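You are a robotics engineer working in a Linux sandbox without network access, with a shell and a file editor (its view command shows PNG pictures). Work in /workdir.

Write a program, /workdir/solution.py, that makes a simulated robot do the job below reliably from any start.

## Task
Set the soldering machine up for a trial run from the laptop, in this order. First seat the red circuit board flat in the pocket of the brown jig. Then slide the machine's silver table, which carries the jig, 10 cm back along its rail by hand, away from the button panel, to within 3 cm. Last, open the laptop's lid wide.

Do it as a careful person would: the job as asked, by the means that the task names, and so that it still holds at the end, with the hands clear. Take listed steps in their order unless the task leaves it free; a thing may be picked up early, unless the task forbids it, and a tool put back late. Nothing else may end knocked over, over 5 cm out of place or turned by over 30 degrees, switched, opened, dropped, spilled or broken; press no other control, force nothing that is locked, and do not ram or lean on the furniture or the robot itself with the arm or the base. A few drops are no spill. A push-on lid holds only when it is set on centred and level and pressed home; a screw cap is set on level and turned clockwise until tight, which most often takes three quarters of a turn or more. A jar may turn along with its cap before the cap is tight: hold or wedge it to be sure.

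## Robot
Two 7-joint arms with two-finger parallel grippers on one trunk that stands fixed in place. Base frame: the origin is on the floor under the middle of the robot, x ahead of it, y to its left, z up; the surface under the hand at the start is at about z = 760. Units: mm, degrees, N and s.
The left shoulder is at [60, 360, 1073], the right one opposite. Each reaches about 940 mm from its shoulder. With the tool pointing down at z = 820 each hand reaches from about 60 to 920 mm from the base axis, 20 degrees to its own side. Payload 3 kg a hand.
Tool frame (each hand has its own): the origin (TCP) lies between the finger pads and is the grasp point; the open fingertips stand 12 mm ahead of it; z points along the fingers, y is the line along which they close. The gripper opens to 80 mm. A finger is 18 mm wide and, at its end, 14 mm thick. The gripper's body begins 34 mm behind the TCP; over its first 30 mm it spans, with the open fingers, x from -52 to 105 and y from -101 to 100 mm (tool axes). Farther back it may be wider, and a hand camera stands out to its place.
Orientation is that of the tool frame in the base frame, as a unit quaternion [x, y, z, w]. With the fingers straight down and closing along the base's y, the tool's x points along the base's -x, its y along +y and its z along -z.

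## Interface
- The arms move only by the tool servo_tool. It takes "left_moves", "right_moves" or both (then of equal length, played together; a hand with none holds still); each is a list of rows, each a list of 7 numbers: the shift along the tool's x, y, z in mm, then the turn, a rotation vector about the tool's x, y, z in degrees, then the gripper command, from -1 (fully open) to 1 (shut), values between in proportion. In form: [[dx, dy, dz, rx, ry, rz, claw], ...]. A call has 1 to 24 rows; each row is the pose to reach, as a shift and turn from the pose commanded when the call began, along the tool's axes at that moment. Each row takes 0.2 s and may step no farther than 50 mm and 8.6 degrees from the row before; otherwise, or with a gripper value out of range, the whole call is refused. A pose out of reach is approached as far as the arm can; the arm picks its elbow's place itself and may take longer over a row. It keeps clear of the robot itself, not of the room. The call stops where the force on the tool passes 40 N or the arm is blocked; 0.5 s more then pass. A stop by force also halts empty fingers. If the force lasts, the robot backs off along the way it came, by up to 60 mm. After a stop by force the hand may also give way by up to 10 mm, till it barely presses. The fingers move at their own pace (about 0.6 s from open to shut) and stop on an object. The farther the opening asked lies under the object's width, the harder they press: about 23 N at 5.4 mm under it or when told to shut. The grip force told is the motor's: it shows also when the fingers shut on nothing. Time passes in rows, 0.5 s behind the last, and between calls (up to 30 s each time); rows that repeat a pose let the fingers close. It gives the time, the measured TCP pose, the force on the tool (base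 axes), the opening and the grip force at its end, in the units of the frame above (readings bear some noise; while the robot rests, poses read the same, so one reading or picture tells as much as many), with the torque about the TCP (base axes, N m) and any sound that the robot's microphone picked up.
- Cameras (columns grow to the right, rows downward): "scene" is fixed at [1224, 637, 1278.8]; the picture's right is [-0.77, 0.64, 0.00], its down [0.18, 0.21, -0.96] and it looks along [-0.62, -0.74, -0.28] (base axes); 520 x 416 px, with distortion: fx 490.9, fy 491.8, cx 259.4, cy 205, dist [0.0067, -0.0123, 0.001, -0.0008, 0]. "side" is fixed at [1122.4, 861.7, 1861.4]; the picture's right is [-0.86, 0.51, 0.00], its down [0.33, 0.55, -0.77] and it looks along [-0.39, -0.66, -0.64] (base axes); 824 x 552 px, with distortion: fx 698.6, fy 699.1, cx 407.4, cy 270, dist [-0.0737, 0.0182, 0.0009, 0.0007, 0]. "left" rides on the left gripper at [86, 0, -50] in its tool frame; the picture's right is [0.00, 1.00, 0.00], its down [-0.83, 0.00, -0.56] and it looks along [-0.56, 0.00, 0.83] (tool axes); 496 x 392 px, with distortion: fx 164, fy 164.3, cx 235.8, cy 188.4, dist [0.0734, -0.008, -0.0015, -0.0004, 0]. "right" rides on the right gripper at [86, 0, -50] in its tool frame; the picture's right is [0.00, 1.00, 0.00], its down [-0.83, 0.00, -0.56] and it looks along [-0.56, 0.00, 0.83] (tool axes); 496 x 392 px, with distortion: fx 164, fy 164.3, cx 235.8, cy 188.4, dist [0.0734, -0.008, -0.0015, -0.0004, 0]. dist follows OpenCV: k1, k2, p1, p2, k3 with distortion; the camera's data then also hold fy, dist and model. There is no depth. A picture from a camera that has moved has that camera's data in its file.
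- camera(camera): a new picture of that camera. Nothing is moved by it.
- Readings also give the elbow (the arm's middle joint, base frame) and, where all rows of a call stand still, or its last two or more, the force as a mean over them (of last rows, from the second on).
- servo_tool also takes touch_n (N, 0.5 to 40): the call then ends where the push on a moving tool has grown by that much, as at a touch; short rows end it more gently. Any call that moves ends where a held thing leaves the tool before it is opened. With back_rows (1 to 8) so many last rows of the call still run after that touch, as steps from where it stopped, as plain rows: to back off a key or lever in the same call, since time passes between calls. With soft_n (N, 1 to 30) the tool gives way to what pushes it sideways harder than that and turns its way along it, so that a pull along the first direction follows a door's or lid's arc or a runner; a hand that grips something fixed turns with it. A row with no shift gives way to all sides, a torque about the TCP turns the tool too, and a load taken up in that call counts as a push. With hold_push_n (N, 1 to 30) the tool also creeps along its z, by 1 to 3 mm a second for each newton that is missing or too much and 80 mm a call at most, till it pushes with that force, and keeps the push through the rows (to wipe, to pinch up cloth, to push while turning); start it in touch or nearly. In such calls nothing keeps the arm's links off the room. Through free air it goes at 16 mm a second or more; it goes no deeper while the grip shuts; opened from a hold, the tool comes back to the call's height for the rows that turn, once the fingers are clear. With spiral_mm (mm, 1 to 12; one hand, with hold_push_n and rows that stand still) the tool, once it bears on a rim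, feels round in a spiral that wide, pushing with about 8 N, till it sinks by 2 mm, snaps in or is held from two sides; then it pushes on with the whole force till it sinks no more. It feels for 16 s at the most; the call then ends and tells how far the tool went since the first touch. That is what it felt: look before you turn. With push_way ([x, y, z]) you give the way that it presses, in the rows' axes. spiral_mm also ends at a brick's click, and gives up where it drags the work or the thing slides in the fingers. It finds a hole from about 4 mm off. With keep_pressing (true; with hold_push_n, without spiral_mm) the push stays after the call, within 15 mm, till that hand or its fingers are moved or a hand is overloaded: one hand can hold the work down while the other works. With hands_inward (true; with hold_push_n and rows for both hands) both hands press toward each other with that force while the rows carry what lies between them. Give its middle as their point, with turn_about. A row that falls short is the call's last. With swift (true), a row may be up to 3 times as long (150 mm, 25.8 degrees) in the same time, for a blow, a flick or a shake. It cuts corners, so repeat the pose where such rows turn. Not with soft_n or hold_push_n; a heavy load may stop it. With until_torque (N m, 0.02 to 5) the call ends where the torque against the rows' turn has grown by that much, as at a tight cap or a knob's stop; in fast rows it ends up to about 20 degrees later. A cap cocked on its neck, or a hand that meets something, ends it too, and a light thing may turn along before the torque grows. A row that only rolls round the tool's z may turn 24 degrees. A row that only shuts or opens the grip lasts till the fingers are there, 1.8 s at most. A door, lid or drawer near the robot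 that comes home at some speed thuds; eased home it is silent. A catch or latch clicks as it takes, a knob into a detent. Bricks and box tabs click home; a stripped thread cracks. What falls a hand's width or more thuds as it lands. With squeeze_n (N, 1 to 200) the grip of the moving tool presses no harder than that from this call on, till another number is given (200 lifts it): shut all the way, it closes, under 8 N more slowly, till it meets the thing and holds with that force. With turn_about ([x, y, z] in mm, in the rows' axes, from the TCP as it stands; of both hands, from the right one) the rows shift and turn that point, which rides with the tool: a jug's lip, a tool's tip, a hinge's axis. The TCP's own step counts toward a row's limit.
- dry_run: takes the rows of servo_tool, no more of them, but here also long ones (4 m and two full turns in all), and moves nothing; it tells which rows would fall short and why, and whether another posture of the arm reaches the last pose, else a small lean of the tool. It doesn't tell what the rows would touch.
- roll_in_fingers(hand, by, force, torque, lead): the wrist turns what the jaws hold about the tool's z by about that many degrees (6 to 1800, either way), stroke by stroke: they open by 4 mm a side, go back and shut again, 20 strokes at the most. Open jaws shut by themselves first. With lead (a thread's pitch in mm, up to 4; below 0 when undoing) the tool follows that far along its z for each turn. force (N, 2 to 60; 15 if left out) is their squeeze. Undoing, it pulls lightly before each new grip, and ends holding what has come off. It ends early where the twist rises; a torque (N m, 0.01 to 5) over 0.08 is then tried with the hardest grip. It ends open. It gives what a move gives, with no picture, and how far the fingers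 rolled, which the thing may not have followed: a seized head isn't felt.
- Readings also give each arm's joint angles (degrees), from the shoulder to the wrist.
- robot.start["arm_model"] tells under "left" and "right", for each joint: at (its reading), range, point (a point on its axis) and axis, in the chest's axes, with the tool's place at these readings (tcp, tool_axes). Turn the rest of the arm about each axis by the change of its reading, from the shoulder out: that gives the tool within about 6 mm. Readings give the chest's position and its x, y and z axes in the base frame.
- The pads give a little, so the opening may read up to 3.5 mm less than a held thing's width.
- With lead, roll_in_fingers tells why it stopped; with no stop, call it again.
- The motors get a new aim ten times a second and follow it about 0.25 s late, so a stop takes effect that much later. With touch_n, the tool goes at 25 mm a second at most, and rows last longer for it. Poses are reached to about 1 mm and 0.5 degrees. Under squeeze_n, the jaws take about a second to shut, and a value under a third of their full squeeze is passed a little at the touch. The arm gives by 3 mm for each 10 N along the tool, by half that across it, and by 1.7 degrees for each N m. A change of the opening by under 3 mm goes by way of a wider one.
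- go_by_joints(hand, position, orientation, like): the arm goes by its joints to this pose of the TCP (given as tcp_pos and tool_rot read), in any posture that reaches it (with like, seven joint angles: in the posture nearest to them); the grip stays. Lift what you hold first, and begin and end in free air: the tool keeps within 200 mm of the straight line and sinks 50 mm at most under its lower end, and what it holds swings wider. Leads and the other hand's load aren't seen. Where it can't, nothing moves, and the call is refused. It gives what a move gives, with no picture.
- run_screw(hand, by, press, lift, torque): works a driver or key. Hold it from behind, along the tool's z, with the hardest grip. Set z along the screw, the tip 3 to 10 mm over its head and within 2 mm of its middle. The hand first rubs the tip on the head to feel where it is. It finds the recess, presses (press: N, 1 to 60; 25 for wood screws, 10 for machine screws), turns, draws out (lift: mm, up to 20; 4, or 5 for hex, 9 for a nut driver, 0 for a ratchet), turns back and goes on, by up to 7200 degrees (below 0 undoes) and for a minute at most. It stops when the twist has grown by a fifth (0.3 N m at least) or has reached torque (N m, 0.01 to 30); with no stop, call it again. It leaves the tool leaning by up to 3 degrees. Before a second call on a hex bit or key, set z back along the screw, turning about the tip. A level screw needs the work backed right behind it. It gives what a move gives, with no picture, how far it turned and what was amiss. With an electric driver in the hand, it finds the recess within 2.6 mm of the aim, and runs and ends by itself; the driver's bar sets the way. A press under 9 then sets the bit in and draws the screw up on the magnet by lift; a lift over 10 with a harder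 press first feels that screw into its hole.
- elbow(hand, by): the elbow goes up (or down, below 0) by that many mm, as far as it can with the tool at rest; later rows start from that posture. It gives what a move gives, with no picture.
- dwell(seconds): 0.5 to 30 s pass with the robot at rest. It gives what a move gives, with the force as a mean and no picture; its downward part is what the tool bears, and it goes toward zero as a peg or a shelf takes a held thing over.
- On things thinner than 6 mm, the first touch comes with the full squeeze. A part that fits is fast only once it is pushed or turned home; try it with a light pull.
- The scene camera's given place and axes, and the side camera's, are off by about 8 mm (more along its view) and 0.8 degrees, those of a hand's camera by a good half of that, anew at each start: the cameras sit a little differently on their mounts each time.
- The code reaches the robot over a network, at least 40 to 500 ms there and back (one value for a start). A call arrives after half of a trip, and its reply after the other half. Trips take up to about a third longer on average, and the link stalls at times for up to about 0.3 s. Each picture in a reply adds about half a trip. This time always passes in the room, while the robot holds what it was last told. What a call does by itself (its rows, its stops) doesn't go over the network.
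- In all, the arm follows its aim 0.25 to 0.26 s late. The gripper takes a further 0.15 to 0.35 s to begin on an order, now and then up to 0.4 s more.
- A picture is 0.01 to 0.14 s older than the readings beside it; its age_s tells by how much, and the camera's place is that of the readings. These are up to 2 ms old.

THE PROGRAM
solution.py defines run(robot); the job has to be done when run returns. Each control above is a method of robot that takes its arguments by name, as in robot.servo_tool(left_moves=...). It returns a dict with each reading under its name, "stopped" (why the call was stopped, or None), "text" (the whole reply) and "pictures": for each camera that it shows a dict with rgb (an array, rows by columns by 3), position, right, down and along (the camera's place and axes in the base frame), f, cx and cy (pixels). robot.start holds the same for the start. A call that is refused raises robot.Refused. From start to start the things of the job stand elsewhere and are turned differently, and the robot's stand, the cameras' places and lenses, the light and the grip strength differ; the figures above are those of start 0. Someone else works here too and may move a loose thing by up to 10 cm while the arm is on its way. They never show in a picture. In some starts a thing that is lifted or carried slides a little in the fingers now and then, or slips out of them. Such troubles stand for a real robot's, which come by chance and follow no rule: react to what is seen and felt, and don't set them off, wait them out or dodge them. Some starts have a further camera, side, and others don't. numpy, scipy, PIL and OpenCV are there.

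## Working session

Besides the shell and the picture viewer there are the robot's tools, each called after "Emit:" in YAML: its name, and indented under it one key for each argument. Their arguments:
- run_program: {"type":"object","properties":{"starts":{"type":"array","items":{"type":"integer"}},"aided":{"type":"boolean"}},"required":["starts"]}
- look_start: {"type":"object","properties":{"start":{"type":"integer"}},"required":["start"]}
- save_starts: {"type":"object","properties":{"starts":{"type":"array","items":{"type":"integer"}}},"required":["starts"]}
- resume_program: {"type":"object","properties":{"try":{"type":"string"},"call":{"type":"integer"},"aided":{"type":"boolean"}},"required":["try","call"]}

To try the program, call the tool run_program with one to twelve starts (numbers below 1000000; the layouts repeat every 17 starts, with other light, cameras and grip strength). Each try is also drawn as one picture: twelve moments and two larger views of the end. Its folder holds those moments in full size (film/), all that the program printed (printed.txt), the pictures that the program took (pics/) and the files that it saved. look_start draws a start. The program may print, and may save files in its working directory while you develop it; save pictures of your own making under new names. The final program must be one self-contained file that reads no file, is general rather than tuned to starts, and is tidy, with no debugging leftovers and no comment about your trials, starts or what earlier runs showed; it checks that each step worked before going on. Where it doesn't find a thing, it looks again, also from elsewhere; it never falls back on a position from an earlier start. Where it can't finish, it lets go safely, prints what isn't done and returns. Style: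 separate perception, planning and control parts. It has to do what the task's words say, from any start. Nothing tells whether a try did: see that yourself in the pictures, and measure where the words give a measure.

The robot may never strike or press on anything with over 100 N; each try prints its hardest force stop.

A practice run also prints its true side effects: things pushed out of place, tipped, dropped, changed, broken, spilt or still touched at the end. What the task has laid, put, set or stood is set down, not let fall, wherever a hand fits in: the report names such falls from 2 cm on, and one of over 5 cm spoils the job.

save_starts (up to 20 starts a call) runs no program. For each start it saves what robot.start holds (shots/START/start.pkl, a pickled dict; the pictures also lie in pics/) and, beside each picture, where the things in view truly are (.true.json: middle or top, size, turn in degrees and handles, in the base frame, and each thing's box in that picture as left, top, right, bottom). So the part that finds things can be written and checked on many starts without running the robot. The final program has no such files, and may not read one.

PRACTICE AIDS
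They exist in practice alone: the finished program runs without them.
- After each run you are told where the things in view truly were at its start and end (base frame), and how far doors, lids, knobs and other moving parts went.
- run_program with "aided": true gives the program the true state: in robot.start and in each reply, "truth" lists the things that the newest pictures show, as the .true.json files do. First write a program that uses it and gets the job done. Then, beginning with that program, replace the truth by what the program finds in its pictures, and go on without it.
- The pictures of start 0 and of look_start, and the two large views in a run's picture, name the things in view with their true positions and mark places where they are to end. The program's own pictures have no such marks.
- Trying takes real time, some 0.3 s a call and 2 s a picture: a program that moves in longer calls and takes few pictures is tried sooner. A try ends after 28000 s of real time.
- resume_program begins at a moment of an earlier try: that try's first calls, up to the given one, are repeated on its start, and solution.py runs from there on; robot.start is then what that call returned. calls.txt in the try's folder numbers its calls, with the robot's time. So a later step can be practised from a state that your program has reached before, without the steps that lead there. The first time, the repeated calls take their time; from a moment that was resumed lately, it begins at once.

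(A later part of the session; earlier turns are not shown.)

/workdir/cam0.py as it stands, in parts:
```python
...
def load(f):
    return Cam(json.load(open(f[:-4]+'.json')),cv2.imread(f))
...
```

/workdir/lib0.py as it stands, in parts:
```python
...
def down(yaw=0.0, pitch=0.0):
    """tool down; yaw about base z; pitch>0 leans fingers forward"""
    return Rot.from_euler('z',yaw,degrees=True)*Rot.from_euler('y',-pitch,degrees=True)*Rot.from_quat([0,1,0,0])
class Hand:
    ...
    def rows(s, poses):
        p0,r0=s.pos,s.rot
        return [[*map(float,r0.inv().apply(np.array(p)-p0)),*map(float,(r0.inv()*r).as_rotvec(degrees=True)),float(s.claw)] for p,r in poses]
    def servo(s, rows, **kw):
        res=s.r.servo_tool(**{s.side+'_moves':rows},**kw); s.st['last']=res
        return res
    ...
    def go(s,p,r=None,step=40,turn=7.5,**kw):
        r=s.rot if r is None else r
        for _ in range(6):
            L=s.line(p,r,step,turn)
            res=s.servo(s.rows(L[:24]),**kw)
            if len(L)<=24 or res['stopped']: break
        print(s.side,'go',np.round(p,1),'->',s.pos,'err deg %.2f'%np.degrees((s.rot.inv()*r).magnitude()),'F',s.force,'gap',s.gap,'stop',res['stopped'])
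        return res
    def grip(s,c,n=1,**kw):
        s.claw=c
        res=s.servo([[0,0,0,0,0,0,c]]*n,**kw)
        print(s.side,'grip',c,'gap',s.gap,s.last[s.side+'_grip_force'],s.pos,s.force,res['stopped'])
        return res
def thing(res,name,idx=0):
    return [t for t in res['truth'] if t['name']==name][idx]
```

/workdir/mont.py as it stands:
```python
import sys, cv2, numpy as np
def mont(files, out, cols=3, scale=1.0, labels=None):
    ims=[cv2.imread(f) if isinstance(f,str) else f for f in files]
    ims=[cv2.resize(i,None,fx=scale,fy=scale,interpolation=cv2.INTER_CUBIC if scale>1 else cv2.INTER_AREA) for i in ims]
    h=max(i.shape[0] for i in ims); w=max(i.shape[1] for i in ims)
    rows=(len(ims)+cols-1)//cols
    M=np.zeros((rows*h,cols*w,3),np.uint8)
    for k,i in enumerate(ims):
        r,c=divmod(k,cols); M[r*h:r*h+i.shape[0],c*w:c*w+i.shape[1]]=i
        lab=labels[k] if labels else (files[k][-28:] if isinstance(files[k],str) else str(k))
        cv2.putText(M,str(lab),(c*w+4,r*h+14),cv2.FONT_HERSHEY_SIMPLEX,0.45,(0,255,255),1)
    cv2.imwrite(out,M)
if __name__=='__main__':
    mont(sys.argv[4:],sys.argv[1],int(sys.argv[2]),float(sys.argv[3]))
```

Emit:
run_program:
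  starts: [0,1,2,3]
  aided: true

```text
start 0: the program ran to its end; ended at 25 s after 15 calls; force stops 0; side effects: none; picture: runs/005_start0/film.png
truly, at the start (base frame, mm): circuit board middle [265.0, 26.0, 766.0], turned 71.0 degrees; jig pocket top [780.0, 270.0, 960.0], turned -90.0 degrees; sliding table middle [854.0, 250.0, 929.0], slid to -0.0 (shut 0.0, open 380.0); laptop lid middle [802.0, -265.0, 791.0], turned to -0.0 degrees (shut 0.0, open 135.0); board jig middle [780.0, 270.0, 956.0], turned -90.0 degrees; blue in button middle [695.0, 237.0, 844.0], slid to -0.0 (shut 0.0, open 3.0); yellow reset button middle [695.0, 211.0, 812.0], slid to -0.0 (shut 0.0, open 3.0); white out button middle [695.0, 237.0, 812.0], slid to -0.0 (shut 0.0, open 3.0); table power switch middle [695.0, 27.0, 816.0], turned to 12.0 degrees (shut -12.0, open 12.0); red emergency stop middle [681.0, -2.0, 822.0], slid to 0.0 (shut 0.0, open 6.0); circuit board middle [535.0, 214.0, 769.0], turned -91.0 degrees; blue board tray middle [535.0, 122.0, 766.0], turned -90.0 degrees
truly, at the end (base frame, mm): circuit board middle [265.0, 26.0, 766.0], turned 71.0 degrees; jig pocket top [780.0, 270.0, 960.0], turned -90.0 degrees; sliding table middle [854.0, 250.0, 929.0], slid to -0.0 (shut 0.0, open 380.0); laptop lid middle [802.0, -265.0, 794.0], turned to 1.4 degrees (shut 0.0, open 135.0); laptop middle [804.0, -265.0, 772.0], turned -110.0 degrees; usb lead middle [730.0, -76.0, 768.0]; job card middle [530.0, -160.0, 761.0], turned -93.0 degrees; rubber stamp middle [515.0, -300.0, 794.0], turned -85.0 degrees; red emergency stop middle [681.0, -2.0, 822.0], slid to 0.0 (shut 0.0, open 6.0); ink pad middle [535.0, -405.0,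 766.0], turned -88.0 degrees; table power switch middle [695.0, 27.0, 816.0], turned to 12.0 degrees (shut -12.0, open 12.0); board jig middle [780.0, 270.0, 956.0], turned -90.0 degrees; blue in button middle [695.0, 237.0, 844.0], slid to -0.0 (shut 0.0, open 3.0); blue board tray middle [535.0, 122.0, 766.0], turned -90.0 degrees; yellow reset button middle [695.0, 211.0, 812.0], slid to -0.0 (shut 0.0, open 3.0); white out button middle [695.0, 237.0, 812.0], slid to -0.0 (shut 0.0, open 3.0)
truly, parts that move: sliding table slides from 0 (shut) to 380 (open) mm: -0 at the start, -0 to -0 on the way, -0 at the end; laptop lid turns from 0 (shut) to 135 (open) degrees: -0 at the start, -0 to 1.4 on the way, 1.4 at the end; blue in button slides from 0 (shut) to 3 (open) mm: -0 at the start, -0 to -0 on the way, -0 at the end; yellow reset button slides from 0 (shut) to 3 (open) mm: -0 at the start, -0 to -0 on the way, -0 at the end; white out button slides from 0 (shut) to 3 (open) mm: -0 at the start, -0 to -0 on the way, -0 at the end; table power switch turns from -12 (shut) to 12 (open) degrees: 12 at the start, 12 to 12 on the way, 12 at the end; red emergency stop slides from 0 (shut) to 6 (open) mm: 0 at the start, 0 to 0 on the way, 0 at the end
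right go [ 710. -231.  991.] -> [ 708.5 -230.9  990.8] err deg 0.27 F [ 0.4 -0.2 -0.2] gap 0.0 stop None
right go [ 694.2 -225.3  869.3] -> [ 693.5 -224.4  869.1] err deg 0.34 F [ 0.2  0.2 -0.2] gap 0.0 stop None
right go [ 696.1 -225.9  809.3] -> [ 698.1 -226.3  809.9] err deg 0.32 F [-0.3  1.2  0.7] gap 0.0 stop None
right go [ 696.1 -225.9  809.3] -> [ 695.3 -226.4  808.9] err deg 0.30 F [-0.3  0.6  0.4] gap 0.0 stop None
right go [ 696.1 -225.9  784.3] -> [ 697.7 -225.4  795.3] err deg 0.29 F [ 0.   0.4 -0.8] gap 0.0 stop stopped in row 9 (right hand): the force on the tool changed by as much as was asked; the commanded pose now lies on the row's line, as far along as the tool got
## A base edge corner f -1.6 z 786.1 F f -0.1 z -0.8 stopped in row 9 (ri [(-0.0, [901.0, -301.0, 790.0])]
right go [ 697.7 -225.4  795.8] -> [ 697.9 -225.5  795.4] err deg 0.50 F [-1.   0.3  0.4] gap 0.0 stop None
## A up corner f -1.5 z 786.1 F f -1.0 z 0.4  [(-0.0, [901.0, -301.0, 790.0])]
right grip 1 gap 0.0 16.4 [ 699.6 -225.9  795.7] [-13.3   2.2   3.8] None
## A push corner f 0.1 z 786.3 F f -13.3 z 3.8  [(0.0, [901.0, -301.0, 790.0])]
right go [ 699.6 -225.9  798.7] -> [ 699.7 -225.9  795.8] err deg 0.09 F [-10.    5.4  -2.9] gap 0.0 stop None
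## A lift corner f 0.4 z 786.5 F f -11.2 z -2.9  [(0.1, [901.0, -301.0, 790.0])]
right go [ 699.7 -225.9  798.8] -> [ 699.4 -225.9  797.8] err deg 0.31 F [-13.4   4.4  -2.9] gap 0.0 stop None
## A lift corner f 0.0 z 788.5 F f -14.1 z -2.9  [(0.5, [901.0, -301.0, 790.0])]
right go [ 699.4 -225.9  800.8] -> [ 699.3 -225.7  801.3] err deg 0.35 F [-9.5  4.  -2.8] gap 0.0 stop None
## A lift corner f -0.0 z 792.1 F f -10.3 z -2.8  [(1.4, [901.0, -301.0, 790.0])]
right go [ 699.3 -225.7  804.3] -> [ 699.5 -225.5  806.4] err deg 0.18 F [-12.1   4.6  -0.2] gap 0.0 stop None
## A lift corner f 0.0 z 797.1 F f -12.9 z -0.2  [(1.4, [901.0, -301.0, 790.0])]
right go [ 699.5 -225.5  809.4] -> [ 699.8 -225.4  809.2] err deg 0.18 F [-11.8   3.2   0.2] gap 0.0 stop None
## A lift corner f 0.3 z 799.9 F f -12.2 z 0.2  [(1.4, [901.0, -301.0, 790.0])]
right go [ 699.8 -225.4  812.2] -> [ 704.2 -228.3  813.3] err deg 1.04 F [-1.1  0.4 -0.2] gap 0.0 stop None
## A lift corner f 5.6 z 804.2 F f -1.2 z -0.2  [(1.4, [901.0, -301.0, 790.0])]
right go [ 680.7 -219.8  813.3] -> [ 680.3 -220.4  813.2] err deg 0.28 F [ 0.1 -0.5 -0.4] gap 0.0 stop None
## A back corner f -19.7 z 803.9 F f 0.3 z -0.4  [(1.4, [901.0, -301.0, 790.0])]

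start 1: the program ran to its end; ended at 21 s after 15 calls; force stops 0; side effects: none; picture: runs/005_start1/film.png
truly, at the start (base frame, mm): circuit board middle [371.0, 11.0, 766.0], turned -168.0 degrees; jig pocket top [780.0, 170.0, 960.0], turned -90.0 degrees; sliding table middle [853.0, 150.0, 929.0], slid to -0.0 (shut 0.0, open 380.0); laptop lid middle [802.0, -365.0, 791.0], turned to -0.0 degrees (shut 0.0, open 135.0); board jig middle [780.0, 170.0, 956.0], turned -90.0 degrees; blue in button middle [694.0, 137.0, 844.0], slid to -0.0 (shut 0.0, open 3.0); green cycle button middle [694.0, 112.0, 844.0], slid to -0.0 (shut 0.0, open 3.0); soldering station switch middle [689.0, 513.0, 964.0], turned to -12.0 degrees (shut -12.0, open 12.0); circuit board middle [484.0, 142.0, 769.0], turned -91.0 degrees
truly, at the end (base frame, mm): circuit board middle [371.0, 11.0, 766.0], turned -168.0 degrees; jig pocket top [780.0, 170.0, 960.0], turned -90.0 degrees; sliding table middle [853.0, 150.0, 929.0], slid to -0.0 (shut 0.0, open 380.0); laptop lid middle [803.0, -365.0, 799.0], turned to 3.9 degrees (shut 0.0, open 135.0); laptop middle [804.0, -365.0, 772.0], turned -110.0 degrees; usb lead middle [730.0, -176.0, 768.0]; usb plug middle [850.0, -197.0, 772.0], turned 160.0 degrees; job card middle [530.0, -260.0, 761.0], turned -93.0 degrees; rubber stamp middle [515.0, -400.0, 794.0], turned -85.0 degrees; barrel plug middle [809.0, -551.0, 773.0], turned -20.0 degrees; red emergency stop middle [681.0, -102.0, 822.0], slid to 0.0 (shut 0.0, open 6.0); ink pad middle [535.0, -505.0, 766.0], turned -88.0 degrees; table power switch middle [695.0, -73.0, 816.0], turned to 12.0 degrees (shut -12.0, open 12.0); board jig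 middle [780.0, 170.0, 956.0], turned -90.0 degrees; blue in button middle [694.0, 137.0, 844.0], slid to -0.0 (shut 0.0, open 3.0); charger lead middle [583.0, -707.0, 767.0]
truly, parts that move: sliding table slides from 0 (shut) to 380 (open) mm: -0 at the start, -0 to -0 on the way, -0 at the end; laptop lid turns from 0 (shut) to 135 (open) degrees: -0 at the start, -0 to 3.9 on the way, 3.9 at the end; blue in button slides from 0 (shut) to 3 (open) mm: -0 at the start, -0 to -0 on the way, -0 at the end; green cycle button slides from 0 (shut) to 3 (open) mm: -0 at the start, -0 to -0 on the way, -0 at the end; soldering station switch turns from -12 (shut) to 12 (open) degrees: -12 at the start, -12 to -12 on the way, -12 at the end; red emergency stop slides from 0 (shut) to 6 (open) mm: 0 at the start, 0 to 0 on the way, 0 at the end; table power switch turns from -12 (shut) to 12 (open) degrees: 12 at the start, 12 to 12 on the way, 12 at the end
right go [ 710. -331.  991.] -> [ 709.8 -329.1  992.8] err deg 0.27 F [-0.1  0.8  0.1] gap 79.9 stop None
right go [ 738.7 -341.4  881.9] -> [ 739.6 -342.3  880.8] err deg 0.39 F [-1.6 -1.3  0.5] gap 79.9 stop None
right go [ 740.6 -342.1  821.9] -> [ 739.6 -342.4  823.8] err deg 0.21 F [ 0.  -0.4 -0.1] gap 79.9 stop None
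right go [ 740.6 -342.1  821.9] -> [ 741.3 -342.1  820.5] err deg 0.45 F [ 0.1  0.9 -0.4] gap 79.9 stop None
right go [ 740.6 -342.1  796.9] -> [ 739.7 -342.5  807.4] err deg 0.30 F [-0.3 -0.1  0.9] gap 79.9 stop stopped in row 8 (right hand): the force on the tool changed by as much as was asked; the commanded pose now lies on the row's line, as far along as the tool got
## B base edge corner f -3.7 z 785.5 F f -0.2 z 0.9 stopped in row 8 (ri [(-0.0, [901.0, -401.0, 790.0])]
right go [ 739.7 -342.5  807.9] -> [ 740.1 -342.6  807.6] err deg 0.48 F [-0.2 -1.2  0.5] gap 79.9 stop None
## B up corner f -3.3 z 785.7 F f 0.2 z 0.5  [(-0.0, [901.0, -401.0, 790.0])]
right grip -1 gap 79.9 0.3 [ 743.5 -343.3  807.9] [-8.6  3.   1.8] None
## B push corner f -0.1 z 786.4 F f -9.1 z 1.8  [(-0.0, [901.0, -401.0, 790.0])]
right go [ 743.5 -343.3  810.9] -> [ 743.2 -343.7  808.4] err deg 0.21 F [-7.8  1.4 -1.6] gap 79.9 stop None
## B lift corner f 0.0 z 786.4 F f -7.8 z -1.6  [(0.0, [901.0, -401.0, 790.0])]
right go [ 743.2 -343.7  811.4] -> [ 743.5 -343.8  810.5] err deg 0.21 F [-8.9  3.4 -3. ] gap 79.9 stop None
## B lift corner f 0.3 z 788.5 F f -9.5 z -3.0  [(0.6, [901.0, -401.0, 790.0])]
right go [ 743.5 -343.8  813.5] -> [ 743.5 -343.5  812.6] err deg 0.26 F [-9.5  3.6 -2.8] gap 79.9 stop None
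## B lift corner f 0.2 z 790.6 F f -10.2 z -2.8  [(1.2, [901.0, -401.0, 790.0])]
right go [ 743.5 -343.5  815.6] -> [ 743.5 -343.6  815.7] err deg 0.17 F [-9.6  3.7 -3.8] gap 79.9 stop None
## B lift corner f 0.3 z 793.8 F f -10.3 z -3.8  [(2.1, [901.0, -401.0, 790.0])]
right go [ 743.5 -343.6  818.7] -> [ 743.3 -343.5  819.7] err deg 0.24 F [-7.3  1.7 -3.1] gap 79.9 stop None
## B lift corner f 0.1 z 797.6 F f -7.4 z -3.1  [(3.2, [901.0, -401.0, 790.0])]
right go [ 743.3 -343.5  822.7] -> [ 743.6 -343.6  822.1] err deg 0.11 F [-10.3   1.9  -2.6] gap 79.9 stop None
## B lift corner f 0.3 z 800.2 F f -10.3 z -2.6  [(3.9, [901.0, -401.0, 790.0])]
right go [ 720.1 -335.   822.1] -> [ 723.7 -336.7  825.1] err deg 0.69 F [ 0.3  0.4 -0.2] gap 79.9 stop None
## B back corner f -20.5 z 802.8 F f 0.1 z -0.2  [(3.9, [901.0, -401.0, 790.0])]

start 2: the program ran to its end; ended at 23 s after 14 calls; force stops 1, the hardest at 40 N; side effects: none; picture: runs/005_start2/film.png
truly, at the start (base frame, mm): circuit board middle [294.0, 24.0, 766.0], turned 165.0 degrees; jig pocket top [780.0, 170.0, 960.0], turned -90.0 degrees; sliding table middle [853.0, 150.0, 929.0], slid to -0.0 (shut 0.0, open 380.0); laptop lid middle [802.0, -365.0, 791.0], turned to -0.0 degrees (shut 0.0, open 135.0); board jig middle [780.0, 170.0, 956.0], turned -90.0 degrees; green cycle button middle [694.0, 112.0, 844.0], slid to -0.0 (shut 0.0, open 3.0); rubber stamp middle [515.0, -400.0, 794.0], turned -85.0 degrees; blue in button middle [694.0, 137.0, 844.0], slid to -0.0 (shut 0.0, open 3.0)
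truly, at the end (base frame, mm): circuit board middle [294.0, 24.0, 766.0], turned 165.0 degrees; jig pocket top [780.0, 170.0, 960.0], turned -90.0 degrees; sliding table middle [853.0, 150.0, 929.0], slid to -0.0 (shut 0.0, open 380.0); laptop lid middle [802.0, -365.0, 795.0], turned to 2.1 degrees (shut 0.0, open 135.0); enter key middle [789.0, -491.0, 785.0], slid to -0.0 (shut 0.0, open 2.0); ink pad middle [535.0, -505.0, 766.0], turned -88.0 degrees; barrel plug middle [809.0, -551.0, 773.0], turned -20.0 degrees; rubber stamp middle [515.0, -400.0, 794.0], turned -85.0 degrees; charger lead middle [583.0, -707.0, 767.0]; laptop middle [804.0, -365.0, 772.0], turned -110.0 degrees; board tester cord middle [591.0, -746.0, 767.0]; board tester plug middle [723.0, -805.0, 830.0], turned -90.0 degrees; job card middle [530.0, -260.0, 761.0], turned -93.0 degrees; tester lid middle [361.0, -560.0, 843.0], turned to -0.0 degrees (shut 0.0, open 105.0); board tester middle [365.0, -600.0, 803.0], turned -90.0 degrees; test button middle [343.0, -656.0, 813.0], slid to -0.0 (shut 0.0, open 3.0)
truly, parts that move: sliding table slides from 0 (shut) to 380 (open) mm: -0 at the start, -0 to -0 on the way, -0 at the end; laptop lid turns from 0 (shut) to 135 (open) degrees: -0 at the start, -0 to 2.1 on the way, 2.1 at the end; green cycle button slides from 0 (shut) to 3 (open) mm: -0 at the start, -0 to -0 on the way, -0 at the end; blue in button slides from 0 (shut) to 3 (open) mm: -0 at the start, -0 to -0 on the way, -0 at the end; red emergency stop slides from 0 (shut) to 6 (open) mm: 0 at the start, 0 to 0 on the way, 0 at the end; table power switch turns from -12 (shut) to 12 (open) degrees: 12 at the start, 12 to 12 on the way, 12 at the end; tester lid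 turns from 0 (shut) to 105 (open) degrees: -0 at the start, -0 to -0 on the way, -0 at the end; enter key slides from 0 (shut) to 2 (open) mm: -0 at the start, -0 to -0 on the way, -0 at the end
right go [ 710. -331.  991.] -> [ 708.3 -331.   990.2] err deg 0.32 F [ 0.   0.2 -0.2] gap 0.0 stop None
right go [ 676.7 -510.3  862.1] -> [ 677.8 -509.7  861. ] err deg 0.42 F [-0.6 -0.9  0.2] gap 0.0 stop None
right go [ 675.7 -513.1  788.1] -> [ 674.9 -510.7  793.2] err deg 0.41 F [-0.3  0.3  1.4] gap 14.2 stop stopped in row 2 (right hand): the force on the tool passed its limit at 40 N (the readings are from after the stop); the commanded pose is now the measured one
right go [ 675.7 -513.1  787.6] -> [ 676.  -510.7  791. ] err deg 1.02 F [-1.8  5.9  7.3] gap 0.0 stop None
## C at corner f -5.7 z 788.6 F f 4.9 z 7.3  [(-0.0, [901.0, -401.0, 790.0])]
right go [ 680.4 -499.9  787.6] -> [ 676.  -510.7  790.7] err deg 1.43 F [0.4 0.  0.4] gap 0.0 stop stopped in row 2 (right hand): the force on the tool changed by as much as was asked; the commanded pose now lies on the row's line, as far along as the tool got
## C touch corner f -5.7 z 788.2 F f 0.1 z 0.4 stopped in row 2 (ri [(-0.0, [901.0, -401.0, 790.0])]
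right grip 1 gap 0.0 0.1 [ 679.5 -503.8  791.2] [-2.2 -4.1  1.1] None
## C push corner f 2.0 z 788.8 F f -4.6 z 1.1  [(-0.0, [901.0, -401.0, 790.0])]
right go [ 679.5 -503.8  794.2] -> [ 679.6 -503.8  792.7] err deg 0.17 F [-0.6 -4.4 -1.7] gap 0.0 stop None
## C lift corner f 2.1 z 790.6 F f -4.3 z -1.7  [(0.0, [901.0, -401.0, 790.0])]
right go [ 679.6 -503.8  795.7] -> [ 679.  -503.6  794.8] err deg 0.23 F [-2.  -5.4 -3.9] gap 0.0 stop None
## C lift corner f 2.1 z 792.7 F f -5.8 z -3.9  [(0.3, [901.0, -401.0, 790.0])]
right go [ 679.  -503.6  797.8] -> [ 678.7 -503.4  798.3] err deg 0.18 F [-0.6 -4.2 -3.2] gap 0.0 stop None
## C lift corner f 2.1 z 796.2 F f -4.2 z -3.2  [(1.0, [901.0, -401.0, 790.0])]
right go [ 678.7 -503.4  801.3] -> [ 678.6 -503.3  801.3] err deg 0.19 F [-0.8 -4.6 -1.9] gap 0.0 stop None
## C lift corner f 2.2 z 799.2 F f -4.6 z -1.9  [(1.6, [901.0, -401.0, 790.0])]
right go [ 678.6 -503.3  804.3] -> [ 678.7 -503.2  804.5] err deg 0.19 F [-1.7 -4.  -2.7] gap 0.0 stop None
## C lift corner f 2.3 z 802.4 F f -4.3 z -2.7  [(2.0, [901.0, -401.0, 790.0])]
right go [ 678.7 -503.2  807.5] -> [ 680.3 -501.1  808.5] err deg 0.53 F [-0.6  0.3  0. ] gap 0.0 stop None
## C lift corner f 4.9 z 806.5 F f 0.1 z 0.0  [(2.1, [901.0, -401.0, 790.0])]
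right go [ 671.8 -524.6  808.5] -> [ 671.6 -523.8  808.7] err deg 0.08 F [-0.6  0.1  1.3] gap 0.0 stop None
## C back corner f -19.5 z 806.6 F f -0.1 z 1.3  [(2.1, [901.0, -401.0, 790.0])]

start 3: the program ran to its end; ended at 21 s after 15 calls; force stops 0; side effects: none; picture: runs/005_start3/film.png
truly, at the start (base frame, mm): circuit board middle [385.0, 29.0, 766.0], turned -140.0 degrees; jig pocket top [780.0, 320.0, 960.0], turned -90.0 degrees; sliding table middle [854.0, 300.0, 929.0], slid to -0.0 (shut 0.0, open 380.0); laptop lid middle [802.0, -215.0, 791.0], turned to -0.0 degrees (shut 0.0, open 135.0); board jig middle [780.0, 320.0, 956.0], turned -90.0 degrees; blue in button middle [695.0, 287.0, 844.0], slid to -0.0 (shut 0.0, open 3.0); green cycle button middle [695.0, 262.0, 844.0], slid to -0.0 (shut 0.0, open 3.0); white out button middle [695.0, 287.0, 812.0], slid to -0.0 (shut 0.0, open 3.0); yellow reset button middle [695.0, 261.0, 812.0], slid to -0.0 (shut 0.0, open 3.0); circuit board middle [535.0, 341.0, 769.0], turned -91.0 degrees; blue board tray middle [535.0, 249.0, 766.0], turned -90.0 degrees; pen middle [550.0, 420.0, 765.0], turned -8.0 degrees; soldering station switch middle [689.0, 663.0, 964.0], turned to -12.0 degrees (shut -12.0, open 12.0); table power switch middle [695.0, 77.0, 816.0], turned to 12.0 degrees (shut -12.0, open 12.0); red emergency stop middle [681.0, 48.0, 822.0], slid to 0.0 (shut 0.0, open 6.0)
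truly, at the end (base frame, mm): circuit board middle [385.0, 29.0, 766.0], turned -140.0 degrees; jig pocket top [780.0, 320.0, 960.0], turned -90.0 degrees; sliding table middle [854.0, 300.0, 929.0], slid to -0.0 (shut 0.0, open 380.0); laptop lid middle [802.0, -215.0, 792.0], turned to 0.5 degrees (shut 0.0, open 135.0); laptop middle [804.0, -215.0, 772.0], turned -110.0 degrees; usb lead middle [730.0, -26.0, 768.0]; job card middle [530.0, -110.0, 761.0], turned -93.0 degrees; usb plug middle [850.0, -48.0, 772.0], turned 160.0 degrees; rubber stamp middle [515.0, -250.0, 794.0], turned -85.0 degrees; red emergency stop middle [681.0, 48.0, 822.0], slid to 0.0 (shut 0.0, open 6.0); ink pad middle [535.0, -355.0, 766.0], turned -88.0 degrees; table power switch middle [695.0, 77.0, 816.0], turned to 12.0 degrees (shut -12.0, open 12.0); barrel plug middle [809.0, -401.0, 773.0], turned -20.0 degrees; board jig middle [780.0, 320.0, 956.0], turned -90.0 degrees; blue in button middle [695.0, 287.0, 844.0], slid to -0.0 (shut 0.0, open 3.0); green cycle button middle [695.0, 262.0, 844.0], slid to -0.0 (shut 0.0, open 3.0)
truly, parts that move: sliding table slides from 0 (shut) to 380 (open) mm: -0 at the start, -0 to -0 on the way, -0 at the end; laptop lid turns from 0 (shut) to 135 (open) degrees: -0 at the start, -0 to 0.6 on the way, 0.5 at the end; blue in button slides from 0 (shut) to 3 (open) mm: -0 at the start, -0 to -0 on the way, -0 at the end; green cycle button slides from 0 (shut) to 3 (open) mm: -0 at the start, -0 to -0 on the way, -0 at the end; white out button slides from 0 (shut) to 3 (open) mm: -0 at the start, -0 to -0 on the way, -0 at the end; yellow reset button slides from 0 (shut) to 3 (open) mm: -0 at the start, -0 to -0 on the way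, -0 at the end; soldering station switch turns from -12 (shut) to 12 (open) degrees: -12 at the start, -12 to -12 on the way, -12 at the end; table power switch turns from -12 (shut) to 12 (open) degrees: 12 at the start, 12 to 12 on the way, 12 at the end
right go [ 710. -181.  991.] -> [ 712.4 -181.5  990.4] err deg 0.12 F [-0.9  0.3  0.6] gap 0.0 stop None
right go [ 695.4 -175.7  870.6] -> [ 694.8 -174.6  869.7] err deg 0.34 F [ 0.3 -0.7 -0.6] gap 0.0 stop None
right go [ 697.2 -176.4  810.6] -> [ 695.9 -177.3  812.2] err deg 0.32 F [0.4 1.  0.3] gap 0.0 stop None
right go [ 697.2 -176.4  810.6] -> [ 696.3 -176.4  810.2] err deg 0.44 F [-0.2  1.1 -0.4] gap 0.0 stop None
right go [ 697.2 -176.4  785.6] -> [ 697.3 -175.2  795.7] err deg 0.37 F [0.7 1.  1. ] gap 0.0 stop stopped in row 10 (right hand): the force on the tool changed by as much as was asked; the commanded pose now lies on the row's line, as far along as the tool got
## D base edge corner f -3.4 z 785.0 F f 0.3 z 1.0 stopped in row 10 (r [(-0.0, [901.0, -251.0, 790.0])]
right go [ 697.3 -175.2  796.2] -> [ 697.4 -175.2  795.7] err deg 0.33 F [-0.5 -0.1 -0.9] gap 0.0 stop None
## D up corner f -3.3 z 785.0 F f -0.4 z -0.9  [(-0.0, [901.0, -251.0, 790.0])]
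right grip 1 gap 0.0 24.3 [ 701.  -175.7  796.1] [-15.7   1.2   4.9] None
## D push corner f 0.3 z 785.4 F f -15.2 z 4.9  [(0.0, [901.0, -251.0, 790.0])]
right go [ 701.  -175.7  799.1] -> [ 701.  -175.6  796.1] err deg 0.48 F [-16.2   4.4   0.1] gap 0.0 stop None
## D lift corner f 0.2 z 785.4 F f -16.7 z 0.1  [(0.0, [901.0, -251.0, 790.0])]
right go [ 701.  -175.6  799.1] -> [ 700.8 -175.5  797.7] err deg 0.30 F [-12.5   4.2  -3.7] gap 0.0 stop None
## D lift corner f 0.0 z 787.0 F f -13.2 z -3.7  [(0.4, [901.0, -251.0, 790.0])]
right go [ 700.8 -175.5  800.7] -> [ 701.  -174.4  802.8] err deg 0.41 F [-14.7   4.8  -0.2] gap 0.0 stop None
## D lift corner f -0.1 z 792.2 F f -15.5 z -0.2  [(0.6, [901.0, -251.0, 790.0])]
right go [ 701.  -174.4  805.8] -> [ 701.1 -175.1  805.5] err deg 0.30 F [-14.2   5.1  -1.1] gap 0.0 stop None
## D lift corner f 0.2 z 794.9 F f -15.1 z -1.1  [(0.6, [901.0, -251.0, 790.0])]
right go [ 701.1 -175.1  808.5] -> [ 701.  -175.   808.8] err deg 0.31 F [-6.5  2.2 -2.9] gap 0.0 stop None
## D lift corner f 0.1 z 798.2 F f -6.9 z -2.9  [(0.6, [901.0, -251.0, 790.0])]
right go [ 701.  -175.   811.8] -> [ 722.5 -184.6  814.5] err deg 0.78 F [-0.3 -0.3 -0.3] gap 0.0 stop None
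## D lift corner f 23.7 z 804.0 F f -0.2 z -0.3  [(0.5, [901.0, -251.0, 790.0])]
right go [ 699.  -176.   814.5] -> [ 700.2 -174.5  813. ] err deg 0.35 F [-0.2 -0.5  0.3] gap 0.0 stop None
## D back corner f -0.8 z 802.4 F f -0.0 z 0.3  [(0.5, [901.0, -251.0, 790.0])]
```

```bash
cd /workdir; grep -h '##' runs/00[5-8]*/printed.txt
```

```text
## A base edge corner f -1.6 z 786.1 F f -0.1 z -0.8 stopped in row 9 (ri [(-0.0, [901.0, -301.0, 790.0])]
## A up corner f -1.5 z 786.1 F f -1.0 z 0.4  [(-0.0, [901.0, -301.0, 790.0])]
## A push corner f 0.1 z 786.3 F f -13.3 z 3.8  [(0.0, [901.0, -301.0, 790.0])]
## A lift corner f 0.4 z 786.5 F f -11.2 z -2.9  [(0.1, [901.0, -301.0, 790.0])]
## A lift corner f 0.0 z 788.5 F f -14.1 z -2.9  [(0.5, [901.0, -301.0, 790.0])]
## A lift corner f -0.0 z 792.1 F f -10.3 z -2.8  [(1.4, [901.0, -301.0, 790.0])]
## A lift corner f 0.0 z 797.1 F f -12.9 z -0.2  [(1.4, [901.0, -301.0, 790.0])]
## A lift corner f 0.3 z 799.9 F f -12.2 z 0.2  [(1.4, [901.0, -301.0, 790.0])]
## A lift corner f 5.6 z 804.2 F f -1.2 z -0.2  [(1.4, [901.0, -301.0, 790.0])]
## A back corner f -19.7 z 803.9 F f 0.3 z -0.4  [(1.4, [901.0, -301.0, 790.0])]
## B base edge corner f -3.7 z 785.5 F f -0.2 z 0.9 stopped in row 8 (ri [(-0.0, [901.0, -401.0, 790.0])]
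## B up corner f -3.3 z 785.7 F f 0.2 z 0.5  [(-0.0, [901.0, -401.0, 790.0])]
## B push corner f -0.1 z 786.4 F f -9.1 z 1.8  [(-0.0, [901.0, -401.0, 790.0])]
## B lift corner f 0.0 z 786.4 F f -7.8 z -1.6  [(0.0, [901.0, -401.0, 790.0])]
## B lift corner f 0.3 z 788.5 F f -9.5 z -3.0  [(0.6, [901.0, -401.0, 790.0])]
## B lift corner f 0.2 z 790.6 F f -10.2 z -2.8  [(1.2, [901.0, -401.0, 790.0])]
## B lift corner f 0.3 z 793.8 F f -10.3 z -3.8  [(2.1, [901.0, -401.0, 790.0])]
## B lift corner f 0.1 z 797.6 F f -7.4 z -3.1  [(3.2, [901.0, -401.0, 790.0])]
## B lift corner f 0.3 z 800.2 F f -10.3 z -2.6  [(3.9, [901.0, -401.0, 790.0])]
## B back corner f -20.5 z 802.8 F f 0.1 z -0.2  [(3.9, [901.0, -401.0, 790.0])]
## C at corner f -5.7 z 788.6 F f 4.9 z 7.3  [(-0.0, [901.0, -401.0, 790.0])]
## C touch corner f -5.7 z 788.2 F f 0.1 z 0.4 stopped in row 2 (ri [(-0.0, [901.0, -401.0, 790.0])]
## C push corner f 2.0 z 788.8 F f -4.6 z 1.1  [(-0.0, [901.0, -401.0, 790.0])]
## C lift corner f 2.1 z 790.6 F f -4.3 z -1.7  [(0.0, [901.0, -401.0, 790.0])]
## C lift corner f 2.1 z 792.7 F f -5.8 z -3.9  [(0.3, [901.0, -401.0, 790.0])]
## C lift corner f 2.1 z 796.2 F f -4.2 z -3.2  [(1.0, [901.0, -401.0, 790.0])]
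## C lift corner f 2.2 z 799.2 F f -4.6 z -1.9  [(1.6, [901.0, -401.0, 790.0])]
## C lift corner f 2.3 z 802.4 F f -4.3 z -2.7  [(2.0, [901.0, -401.0, 790.0])]
## C lift corner f 4.9 z 806.5 F f 0.1 z 0.0  [(2.1, [901.0, -401.0, 790.0])]
## C back corner f -19.5 z 806.6 F f -0.1 z 1.3  [(2.1, [901.0, -401.0, 790.0])]
## D base edge corner f -3.4 z 785.0 F f 0.3 z 1.0 stopped in row 10 (r [(-0.0, [901.0, -251.0, 790.0])]
## D up corner f -3.3 z 785.0 F f -0.4 z -0.9  [(-0.0, [901.0, -251.0, 790.0])]
## D push corner f 0.3 z 785.4 F f -15.2 z 4.9  [(0.0, [901.0, -251.0, 790.0])]
## D lift corner f 0.2 z 785.4 F f -16.7 z 0.1  [(0.0, [901.0, -251.0, 790.0])]
## D lift corner f 0.0 z 787.0 F f -13.2 z -3.7  [(0.4, [901.0, -251.0, 790.0])]
## D lift corner f -0.1 z 792.2 F f -15.5 z -0.2  [(0.6, [901.0, -251.0, 790.0])]
## D lift corner f 0.2 z 794.9 F f -15.1 z -1.1  [(0.6, [901.0, -251.0, 790.0])]
## D lift corner f 0.1 z 798.2 F f -6.9 z -2.9  [(0.6, [901.0, -251.0, 790.0])]
## D lift corner f 23.7 z 804.0 F f -0.2 z -0.3  [(0.5, [901.0, -251.0, 790.0])]
## D back corner f -0.8 z 802.4 F f -0.0 z 0.3  [(0.5, [901.0, -251.0, 790.0])]
```

```bash
cd /workdir; cat > spy.py <<'E'

import pickle as _pk, traceback as _tb
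class _Spy:
    def __init__(s,r): s._r=r; s.log=[('start',{},r.start)]; s.start=r.start; s.Refused=r.Refused
    def __getattr__(s,n):
        f=getattr(s._r,n)
        def g(**kw):
            o=f(**kw); s.log.append((n,kw,o)); return o
        return g
_run=run
def run(robot):
    import sys, io
    s=_Spy(robot); old=sys.stdout; sys.stdout=open('log.txt','w')
    try: _run(s)
    except Exception: old.write(_tb.format_exc()[-900:])
    finally:
        sys.stdout.close(); sys.stdout=old; _pk.dump(s.log,open('log.pkl','wb'))
E
python3 - <<'E'
s=open('lib0.py').read()
s=s.replace("res=s.servo(s.rows(L[:24]),**kw)\n            if len(L)<=24","res=s.servo(s.rows(L[:22]+([L[-1]]*2 if len(L)<=22 and not kw else [])),**kw)\n            if len(L)<=22")
open('lib0.py','w').write(s)
E
cat > e5.py <<'E'
def run(robot):
    st={'last':robot.start}
    L=Hand(robot,'left',st); R=Hand(robot,'right',st)
    def tr(name,cam='left'):
        return [t for t in robot.camera(camera=cam)['truth'] if t['name']==name and not (name=='circuit board' and t['centre'][2]==769)][0]
    z=np.array([0,0,1.])
    J=np.array(thing(robot.start,'jig pocket')['top'])
    R.go([450,-420,1150],down(0))
    for d,y,p in (([-60,0,200],0,0),([0,0,110],0,0),([10,10,60],45,0),([10,-10,60],-45,0),([10,0,55],0,0),([0,0,90],0,20)):
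        L.go(J+d,down(y,p)); robot.camera(camera='left')
    L.go([560,200,1090],down(0)); robot.camera(camera='left')
    L.go([330,30,1050],down(0)); b=tr('circuit board')
    for h,n in ((120,1),(45,1),(30,3)):
        B=np.array(b['centre']); r=down((b['yaw']-90+90)%180-90)
        for _ in range(n): L.go(B+[0,0,h],r)
        b=tr('circuit board'); print(b)
    B=np.array(b['centre']); r=down((b['yaw']-90+90)%180-90)
    L.go(B+[0,0,30],r); L.go(B+[0,0,30],r)
    L.go(B+[0,0,12],r,step=4,touch_n=3); L.go(B+[0,0,12],r); robot.camera(camera='left')
    L.grip(1,1); print(tr('circuit board'))
    L.go(L.pos+40*z,r,step=10); print(tr('circuit board'))
    L.go([450,0,1000],down(0),step=30); print(tr('circuit board'))
    R.go([450,-250,1000],down(90,45))
    R.go([450,-90,1000],down(90,45)); robot.camera(camera='right')
    R.go([450,-90,940],down(90,60)); robot.camera(camera='right')
    R.go([450,-150,990],down(90,45))
    L.go([450,0,1000],down(90));R.go([450,-100,1000],down(90,45)); robot.camera(camera='right')
    R.go([450,-250,1000],down(90,45))
    R.go([450,-350,1100],down(0,0))
    L.go([550,200,1060],down(0),step=30)
    L.go(J+[0,-100,70],down(0),step=30); robot.camera(camera='left')
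    L.go(J+[0,0,90],down(0),step=30); robot.camera(camera='left')
    for k in range(2): L.go(J+[0,0,45],down(0),step=10); b=tr('circuit board'); print(b)
    off=J-b['centre']; off[2]=0; P=L.pos+off
    for k in range(3): L.go(P,down(0),step=10)
    P[2]=975
    L.go(P,down(0),step=2,touch_n=3); print(tr('circuit board'))
    L.grip(-0.9,2); print(tr('circuit board'))
    L.grip(-1,1)
    L.go(J+[10,0,55],down(0),step=10); print(tr('circuit board'))
    L.claw=1
    L.go(J+[-110,-20,60],down(0,30)); robot.camera(camera='left')
    L.go(J+[-110,-20,-18],down(0,30),step=4,touch_n=3); robot.camera(camera='left')
    L.go(J+[-40,-20,-18],down(0,30),step=3,touch_n=2); print(tr('sliding table'))
    for k in range(4):
        L.go(L.pos+[25,0,0],down(0,30),step=5); print(tr('sliding table'))
    L.go(L.pos+[-20,0,0],down(0,30),step=5); print(tr('sliding table'))
    L.go(L.pos+[0,0,100],down(0,30)); print(tr('circuit board'))
E
cat lib0.py e5.py spy.py > solution.py
```

```text
(no output)
```

Emit:
run_program:
  starts: [0]
  aided: true

```text
start 0: the program ran to its end; ended at 139 s after 84 calls; force stops 0; side effects: none; picture: runs/006_start0/film.png
truly, at the start (base frame, mm): circuit board middle [265.0, 26.0, 766.0], turned 71.0 degrees; jig pocket top [780.0, 270.0, 960.0], turned -90.0 degrees; sliding table middle [854.0, 250.0, 929.0], slid to -0.0 (shut 0.0, open 380.0); laptop lid middle [802.0, -265.0, 791.0], turned to -0.0 degrees (shut 0.0, open 135.0); board jig middle [780.0, 270.0, 956.0], turned -90.0 degrees; blue in button middle [695.0, 237.0, 844.0], slid to -0.0 (shut 0.0, open 3.0); yellow reset button middle [695.0, 211.0, 812.0], slid to -0.0 (shut 0.0, open 3.0); white out button middle [695.0, 237.0, 812.0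], slid to -0.0 (shut 0.0, open 3.0); table power switch middle [695.0, 27.0, 816.0], turned to 12.0 degrees (shut -12.0, open 12.0); red emergency stop middle [681.0, -2.0, 822.0], slid to 0.0 (shut 0.0, open 6.0); circuit board middle [535.0, 214.0, 769.0], turned -91.0 degrees; blue board tray middle [535.0, 122.0, 766.0], turned -90.0 degrees
truly, at the end (base frame, mm): circuit board middle [875.0, 270.0, 966.0], turned 90.0 degrees; jig pocket top [875.0, 271.0, 960.0], turned -90.0 degrees; sliding table middle [948.0, 250.0, 929.0], slid to 94.6 (shut 0.0, open 380.0); laptop lid middle [802.0, -265.0, 791.0], turned to -0.0 degrees (shut 0.0, open 135.0); board jig middle [875.0, 271.0, 956.0], turned -90.0 degrees; blue in button middle [695.0, 237.0, 844.0], slid to -0.0 (shut 0.0, open 3.0); green cycle button middle [695.0, 212.0, 844.0], slid to -0.0 (shut 0.0, open 3.0); white out button middle [695.0, 237.0, 812.0], slid to -0.0 (shut 0.0, open 3.0); yellow reset button middle [695.0, 211.0, 812.0], slid to -0.0 (shut 0.0, open 3.0); soldering iron middle [874.0, 479.0, 905.0], turned -90.0 degrees; tester lid middle [360.0, -460.0, 843.0], turned to -0.0 degrees (shut 0.0, open 105.0); rubber stamp middle [515.0, -300.0, 794.0], turned -85.0 degrees; red emergency stop middle [681.0, -2.0, 822.0], slid to 0.0 (shut 0.0, open 6.0); ink pad middle [535.0, -405.0, 766.0], turned -88.0 degrees; board tester middle [365.0, -500.0, 803.0], turned -90.0 degrees; circuit board middle [535.0, 214.0, 769.0], turned -91.0 degrees
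truly, parts that move: sliding table slides from 0 (shut) to 380 (open) mm: -0 at the start, -0 to 94.6 on the way, 94.6 at the end; laptop lid turns from 0 (shut) to 135 (open) degrees: -0 at the start, -0 to -0 on the way, -0 at the end; blue in button slides from 0 (shut) to 3 (open) mm: -0 at the start, -0 to -0 on the way, -0 at the end; yellow reset button slides from 0 (shut) to 3 (open) mm: -0 at the start, -0 to -0 on the way, -0 at the end; white out button slides from 0 (shut) to 3 (open) mm: -0 at the start, -0 to -0 on the way, -0 at the end; table power switch turns from -12 (shut) to 12 (open) degrees: 12 at the start, 12 to 12 on the way, 12 at the end; red emergency stop slides from 0 (shut) to 6 (open) mm: 0 at the start, 0 to 0 on the way, 0 at the end; tester lid turns from 0 (shut) to 105 (open) degrees: -0 at the start, -0 to -0 on the way, -0 at the end
```

```bash
cd /workdir; d=$(ls -d runs/* | tail -1); sed -e "s/'name': //; s/'size': \[[^]]*\], //; s/, 'box.*//; s/stop None//; s/: the force on the tool changed.*//; s/'moves.*'now'//" $d/log.txt | grep -v '^right' | tail -n +9; ls $d/pics/*.png | xargs -n1 basename | tr '\n' ' '
```

```text
left go [265.  26. 886.] -> [266.3  26.1 889.4] err deg 0.26 F [-0.9  0.3 -0.2] gap 80.2 
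{'circuit board', 'centre': [265.0, 26.0, 766.0], 'yaw': 71.0, 'tilt': 0, 'foot_top_z': [760.0, 772.0]}
left go [265.  26. 811.] -> [264.2  27.6 811.2] err deg 0.16 F [-0.1  0.   0. ] gap 80.2 
{'circuit board', 'centre': [265.0, 26.0, 766.0], 'yaw': 71.0, 'tilt': 0, 'foot_top_z': [760.0, 772.0]}
left go [265.  26. 796.] -> [264.7  26.5 796.2] err deg 0.16 F [ 0.4 -0.4  0.8] gap 80.2 
left go [265.  26. 796.] -> [264.1  25.7 796.2] err deg 0.36 F [-0.4 -0.5 -0.4] gap 80.2 
left go [265.  26. 796.] -> [265.5  26.3 796.1] err deg 0.41 F [-0.5 -0.5 -0.4] gap 80.2 
{'circuit board', 'centre': [265.0, 26.0, 766.0], 'yaw': 71.0, 'tilt': 0, 'foot_top_z': [760.0, 772.0]}
left go [265.  26. 796.] -> [265.4  26.2 795.2] err deg 0.16 F [-0.3  0.5  0.1] gap 80.2 
left go [265.  26. 796.] -> [265.   25.3 795.3] err deg 0.36 F [ 0.7  0.  -1.5] gap 80.2 
left go [265.  26. 778.] -> [264.9  26.1 777.6] err deg 0.23 F [-0.1  0.3 -0.4] gap 80.2 
left go [265.  26. 778.] -> [264.8  26.  777.8] err deg 0.16 F [0.2 0.  0. ] gap 80.2 
left grip 1 gap 70.9 22.9 [264.4  25.7 777.9] [-0.2  0.6  0.1] None
{'circuit board', 'centre': [265.0, 26.0, 766.0], 'yaw': 71.0, 'tilt': 0, 'foot_top_z': [760.0, 772.0]}
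left go [264.4  25.7 817.9] -> [265.1  25.3 818.4] err deg 0.26 F [ 0.4 -0.2  0.4] gap 70.9 
{'circuit board', 'centre': [265.0, 25.0, 807.0], 'yaw': 71.0, 'tilt': 0, 'foot_top_z': [800.0, 813.0]}
left go [ 450    0 1000] -> [ 448.4   -1.3 1001.3] err deg 0.28 F [ 0.3  0.4 -1.1] gap 70.9 
{'circuit board', 'centre': [448.0, -1.0, 990.0], 'yaw': 90.0, 'tilt': 0, 'foot_top_z': [983.0, 996.0]}
left go [ 450    0 1000] -> [4.508e+02 5.000e-01 9.993e+02] err deg 0.20 F [-0.5 -0.2 -0.5] gap 70.9 
left go [ 550  200 1060] -> [ 550.1  200.  1060. ] err deg 0.43 F [ 0.  -0.9 -0.3] gap 70.9 
left go [ 780.  170. 1030.] -> [ 779.5  169.3 1030.4] err deg 0.28 F [-0.4  0.  -0.8] gap 70.9 
left go [ 780.  270. 1050.] -> [ 780.5  271.1 1048.2] err deg 0.28 F [-0.6  0.7 -0.6] gap 70.9 
left go [ 780.  270. 1005.] -> [ 779.8  268.8 1006.6] err deg 0.28 F [-0.7 -0.2 -0.4] gap 70.9 
{'circuit board', 'centre': [780.0, 269.0, 995.0], 'yaw': 90.0, 'tilt': 0, 'foot_top_z': [989.0, 1002.0]}
left go [ 780.  270. 1005.] -> [ 780.7  269.9 1005.5] err deg 0.28 F [-0.2  0.5 -0.4] gap 70.9 
{'circuit board', 'centre': [781.0, 270.0, 994.0], 'yaw': 90.0, 'tilt': 0, 'foot_top_z': [987.0, 1000.0]}
left go [ 779.7  269.9 1005.5] -> [ 779.3  269.8 1005.2] err deg 0.56 F [-0.1  1.  -0.6] gap 70.9 
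left go [ 779.7  269.9 1005.5] -> [ 779.1  270.3 1005.3] err deg 0.11 F [ 0.5 -0.2 -0.2] gap 70.9 
left go [ 779.7  269.9 1005.5] -> [ 779.9  269.6 1006. ] err deg 0.11 F [ 0.  -0.6  0.2] gap 70.9 
left go [779.7 269.9 975. ] -> [781.3 269.5 984.4] err deg 0.00 F [ 0.6 -0.1 -0.1] gap 70.9 stop stopped in row 14 (left hand)
{'circuit board', 'centre': [781.0, 269.0, 973.0], 'yaw': 90.0, 'tilt': 0, 'foot_top_z': [966.0, 979.0]}
left grip -0.9 gap 76.0 0.2 [780.5 269.8 984.3] [-0.9  0.8  1.2] None
{'circuit board', 'centre': [780.0, 269.0, 966.0], 'yaw': 90.0, 'tilt': 0, 'foot_top_z': [960.0, 972.0]}
left grip -1 gap 79.8 0.0 [780.5 269.9 984.3] [ 0.9 -0.3  0. ] None
left go [ 790.  270. 1015.] -> [ 790.2  269.9 1014.2] err deg 0.11 F [0.1 0.4 0.6] gap 79.8 
{'circuit board', 'centre': [780.0, 270.0, 966.0], 'yaw': 90.0, 'tilt': 0, 'foot_top_z': [960.0, 972.0]}
left go [ 670.  250. 1020.] -> [ 669.7  250.9 1020.5] err deg 0.15 F [-0.7 -0.2  0.3] gap 0.2 
left go [670. 250. 942.] -> [669.5 249.7 942. ] err deg 0.27 F [-0.6 -0.7 -0.2] gap 0.2 
left go [740. 250. 942.] -> [686.3 249.8 942.1] err deg 0.23 F [-0.6  0.7  0.2] gap 0.2 stop stopped in row 7 (left hand)
{'sliding table', 'centre': [854.0, 250.0, 929.0], : 0.1, 'shut_open': [0.0, 380.0]}
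left go [711.3 249.8 942.1] -> [704.6 249.4 942.2] err deg 0.48 F [-20.9   2.7   0.5] gap 0.2 
{'sliding table', 'centre': [872.0, 250.0, 929.0], : 18.5, 'shut_open': [0.0, 380.0]}
left go [729.6 249.4 942.2] -> [729.4 249.4 942. ] err deg 0.23 F [-20.5   3.5   0. ] gap 0.2 
{'sliding table', 'centre': [897.0, 250.0, 929.0], : 43.0, 'shut_open': [0.0, 380.0]}
left go [754.4 249.4 942. ] -> [755.2 249.3 941.9] err deg 0.27 F [-21.4   2.   -0.2] gap 0.2 
{'sliding table', 'centre': [922.0, 250.0, 929.0], : 68.9, 'shut_open': [0.0, 380.0]}
left go [780.2 249.3 941.9] -> [780.6 249.5 941.9] err deg 0.16 F [-21.8   2.3   0.5] gap 0.2 
{'sliding table', 'centre': [948.0, 250.0, 929.0], : 94.5, 'shut_open': [0.0, 380.0]}
left go [760.6 249.5 941.9] -> [767.1 249.3 943.6] err deg 0.70 F [-0.2  0.5  0.5] gap 0.2 
{'sliding table', 'centre': [948.0, 250.0, 929.0], : 94.6, 'shut_open': [0.0, 380.0]}
left go [ 767.1  249.3 1043.6] -> [ 766.1  247.1 1042.8] err deg 0.16 F [-0.2 -0.7 -0.5] gap 0.2 
{'circuit board', 'centre': [875.0, 270.0, 966.0], 'yaw': 90.0, 'tilt': 0, 'foot_top_z': [960.0, 972.0]}
000_left.png 000_right.png 000_scene.png 000_side.png 003_left.png 006_left.png 008_left.png 011_left.png 013_left.png 016_left.png 018_left.png 021_left.png 023_left.png 026_left.png 031_left.png 037_left.png 039_left.png 042_left.png 044_left.png 048_right.png 050_right.png 056_right.png 063_left.png 065_left.png 068_left.png 070_left.png 076_left.png 079_left.png 083_left.png 085_left.png 088_left.png 090_left.png 092_left.png 095_left.png 097_left.png 099_left.png 102_left.png 104_left.png 
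```

```bash
cd /workdir; d=runs/006_start0; python3 - <<'E'
import pickle, numpy as np, cv2
from scipy.spatial.transform import Rotation as Rot
from mont import mont
log=pickle.load(open('runs/006_start0/log.pkl','rb'))
last=None; k=0
for n,kw,o in log:
    if 'left_tcp_pos' in o: last=o
    if n=='camera' and kw['camera']=='left' and k<12:
        k+=1
        p=o['pictures']['left']; R=Rot.from_quat(last['left_tool_rot'])
        M=R.inv().as_matrix()@np.array([p['right'],p['down'],p['along']]).T
        if k==1: M0=M; print(np.round(M,4))
        print(np.round(R.inv().apply(p['position']-last['left_tcp_pos']),1), np.round(Rot.from_matrix(M@M0.T).as_rotvec(degrees=True),2), last['left_tool_rot'])
d='runs/006_start0/pics/'
mont([cv2.imread(d+f+'.png')[100:330,100:380] for f in ['048_right','050_right','056_right','044_left','076_left','088_left']],'v/a.png',3,1.8)
E
```

```text
[[-3.000e-04 -8.264e-01 -5.632e-01]
 [ 1.000e+00 -3.000e-04 -1.000e-04]
 [-1.000e-04 -5.632e-01  8.264e-01]]
[ 86.9  -0.9 -50.8] [ 0. -0.  0.] [0.0, 1.0, 0.0, 0.0]
[ 86.7  -0.8 -50.6] [-0.    0.02 -0.01] [0.0, 1.0, 0.0, 0.0]
[ 87.3  -0.3 -50.7] [ 0.07 -0.    0.  ] [-0.382, 0.924, 0.0, -0.001]
[ 85.9  -0.6 -50.7] [-0.02 -0.01 -0.03] [0.381, 0.924, 0.002, 0.0]
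[ 86.8  -0.9 -50.4] [-0.03  0.03  0.01] [0.001, 1.0, 0.0, 0.0]
[ 86.6  -1.  -51. ] [ 0.06  0.   -0.05] [0.0, 0.985, -0.003, 0.174]
[ 86.7  -0.8 -50.6] [-0.03  0.02 -0.03] [0.0, 1.0, 0.0, 0.0]
[ 86.5  -1.  -50.5] [-0.03  0.01 -0.03] [0.0, 1.0, 0.0, 0.0]
[ 86.7  -1.3 -50.9] [-0.02  0.06 -0.05] [0.165, 0.986, 0.002, -0.001]
[ 86.5  -0.9 -50.6] [-0.06  0.05 -0.07] [0.165, 0.986, -0.001, -0.001]
[ 86.3  -1.2 -50.5] [-0.06 -0.03 -0.04] [0.165, 0.986, -0.003, 0.002]
[ 86.3  -1.  -50.8] [-0.08  0.07 -0.06] [0.165, 0.986, -0.001, -0.001]
```

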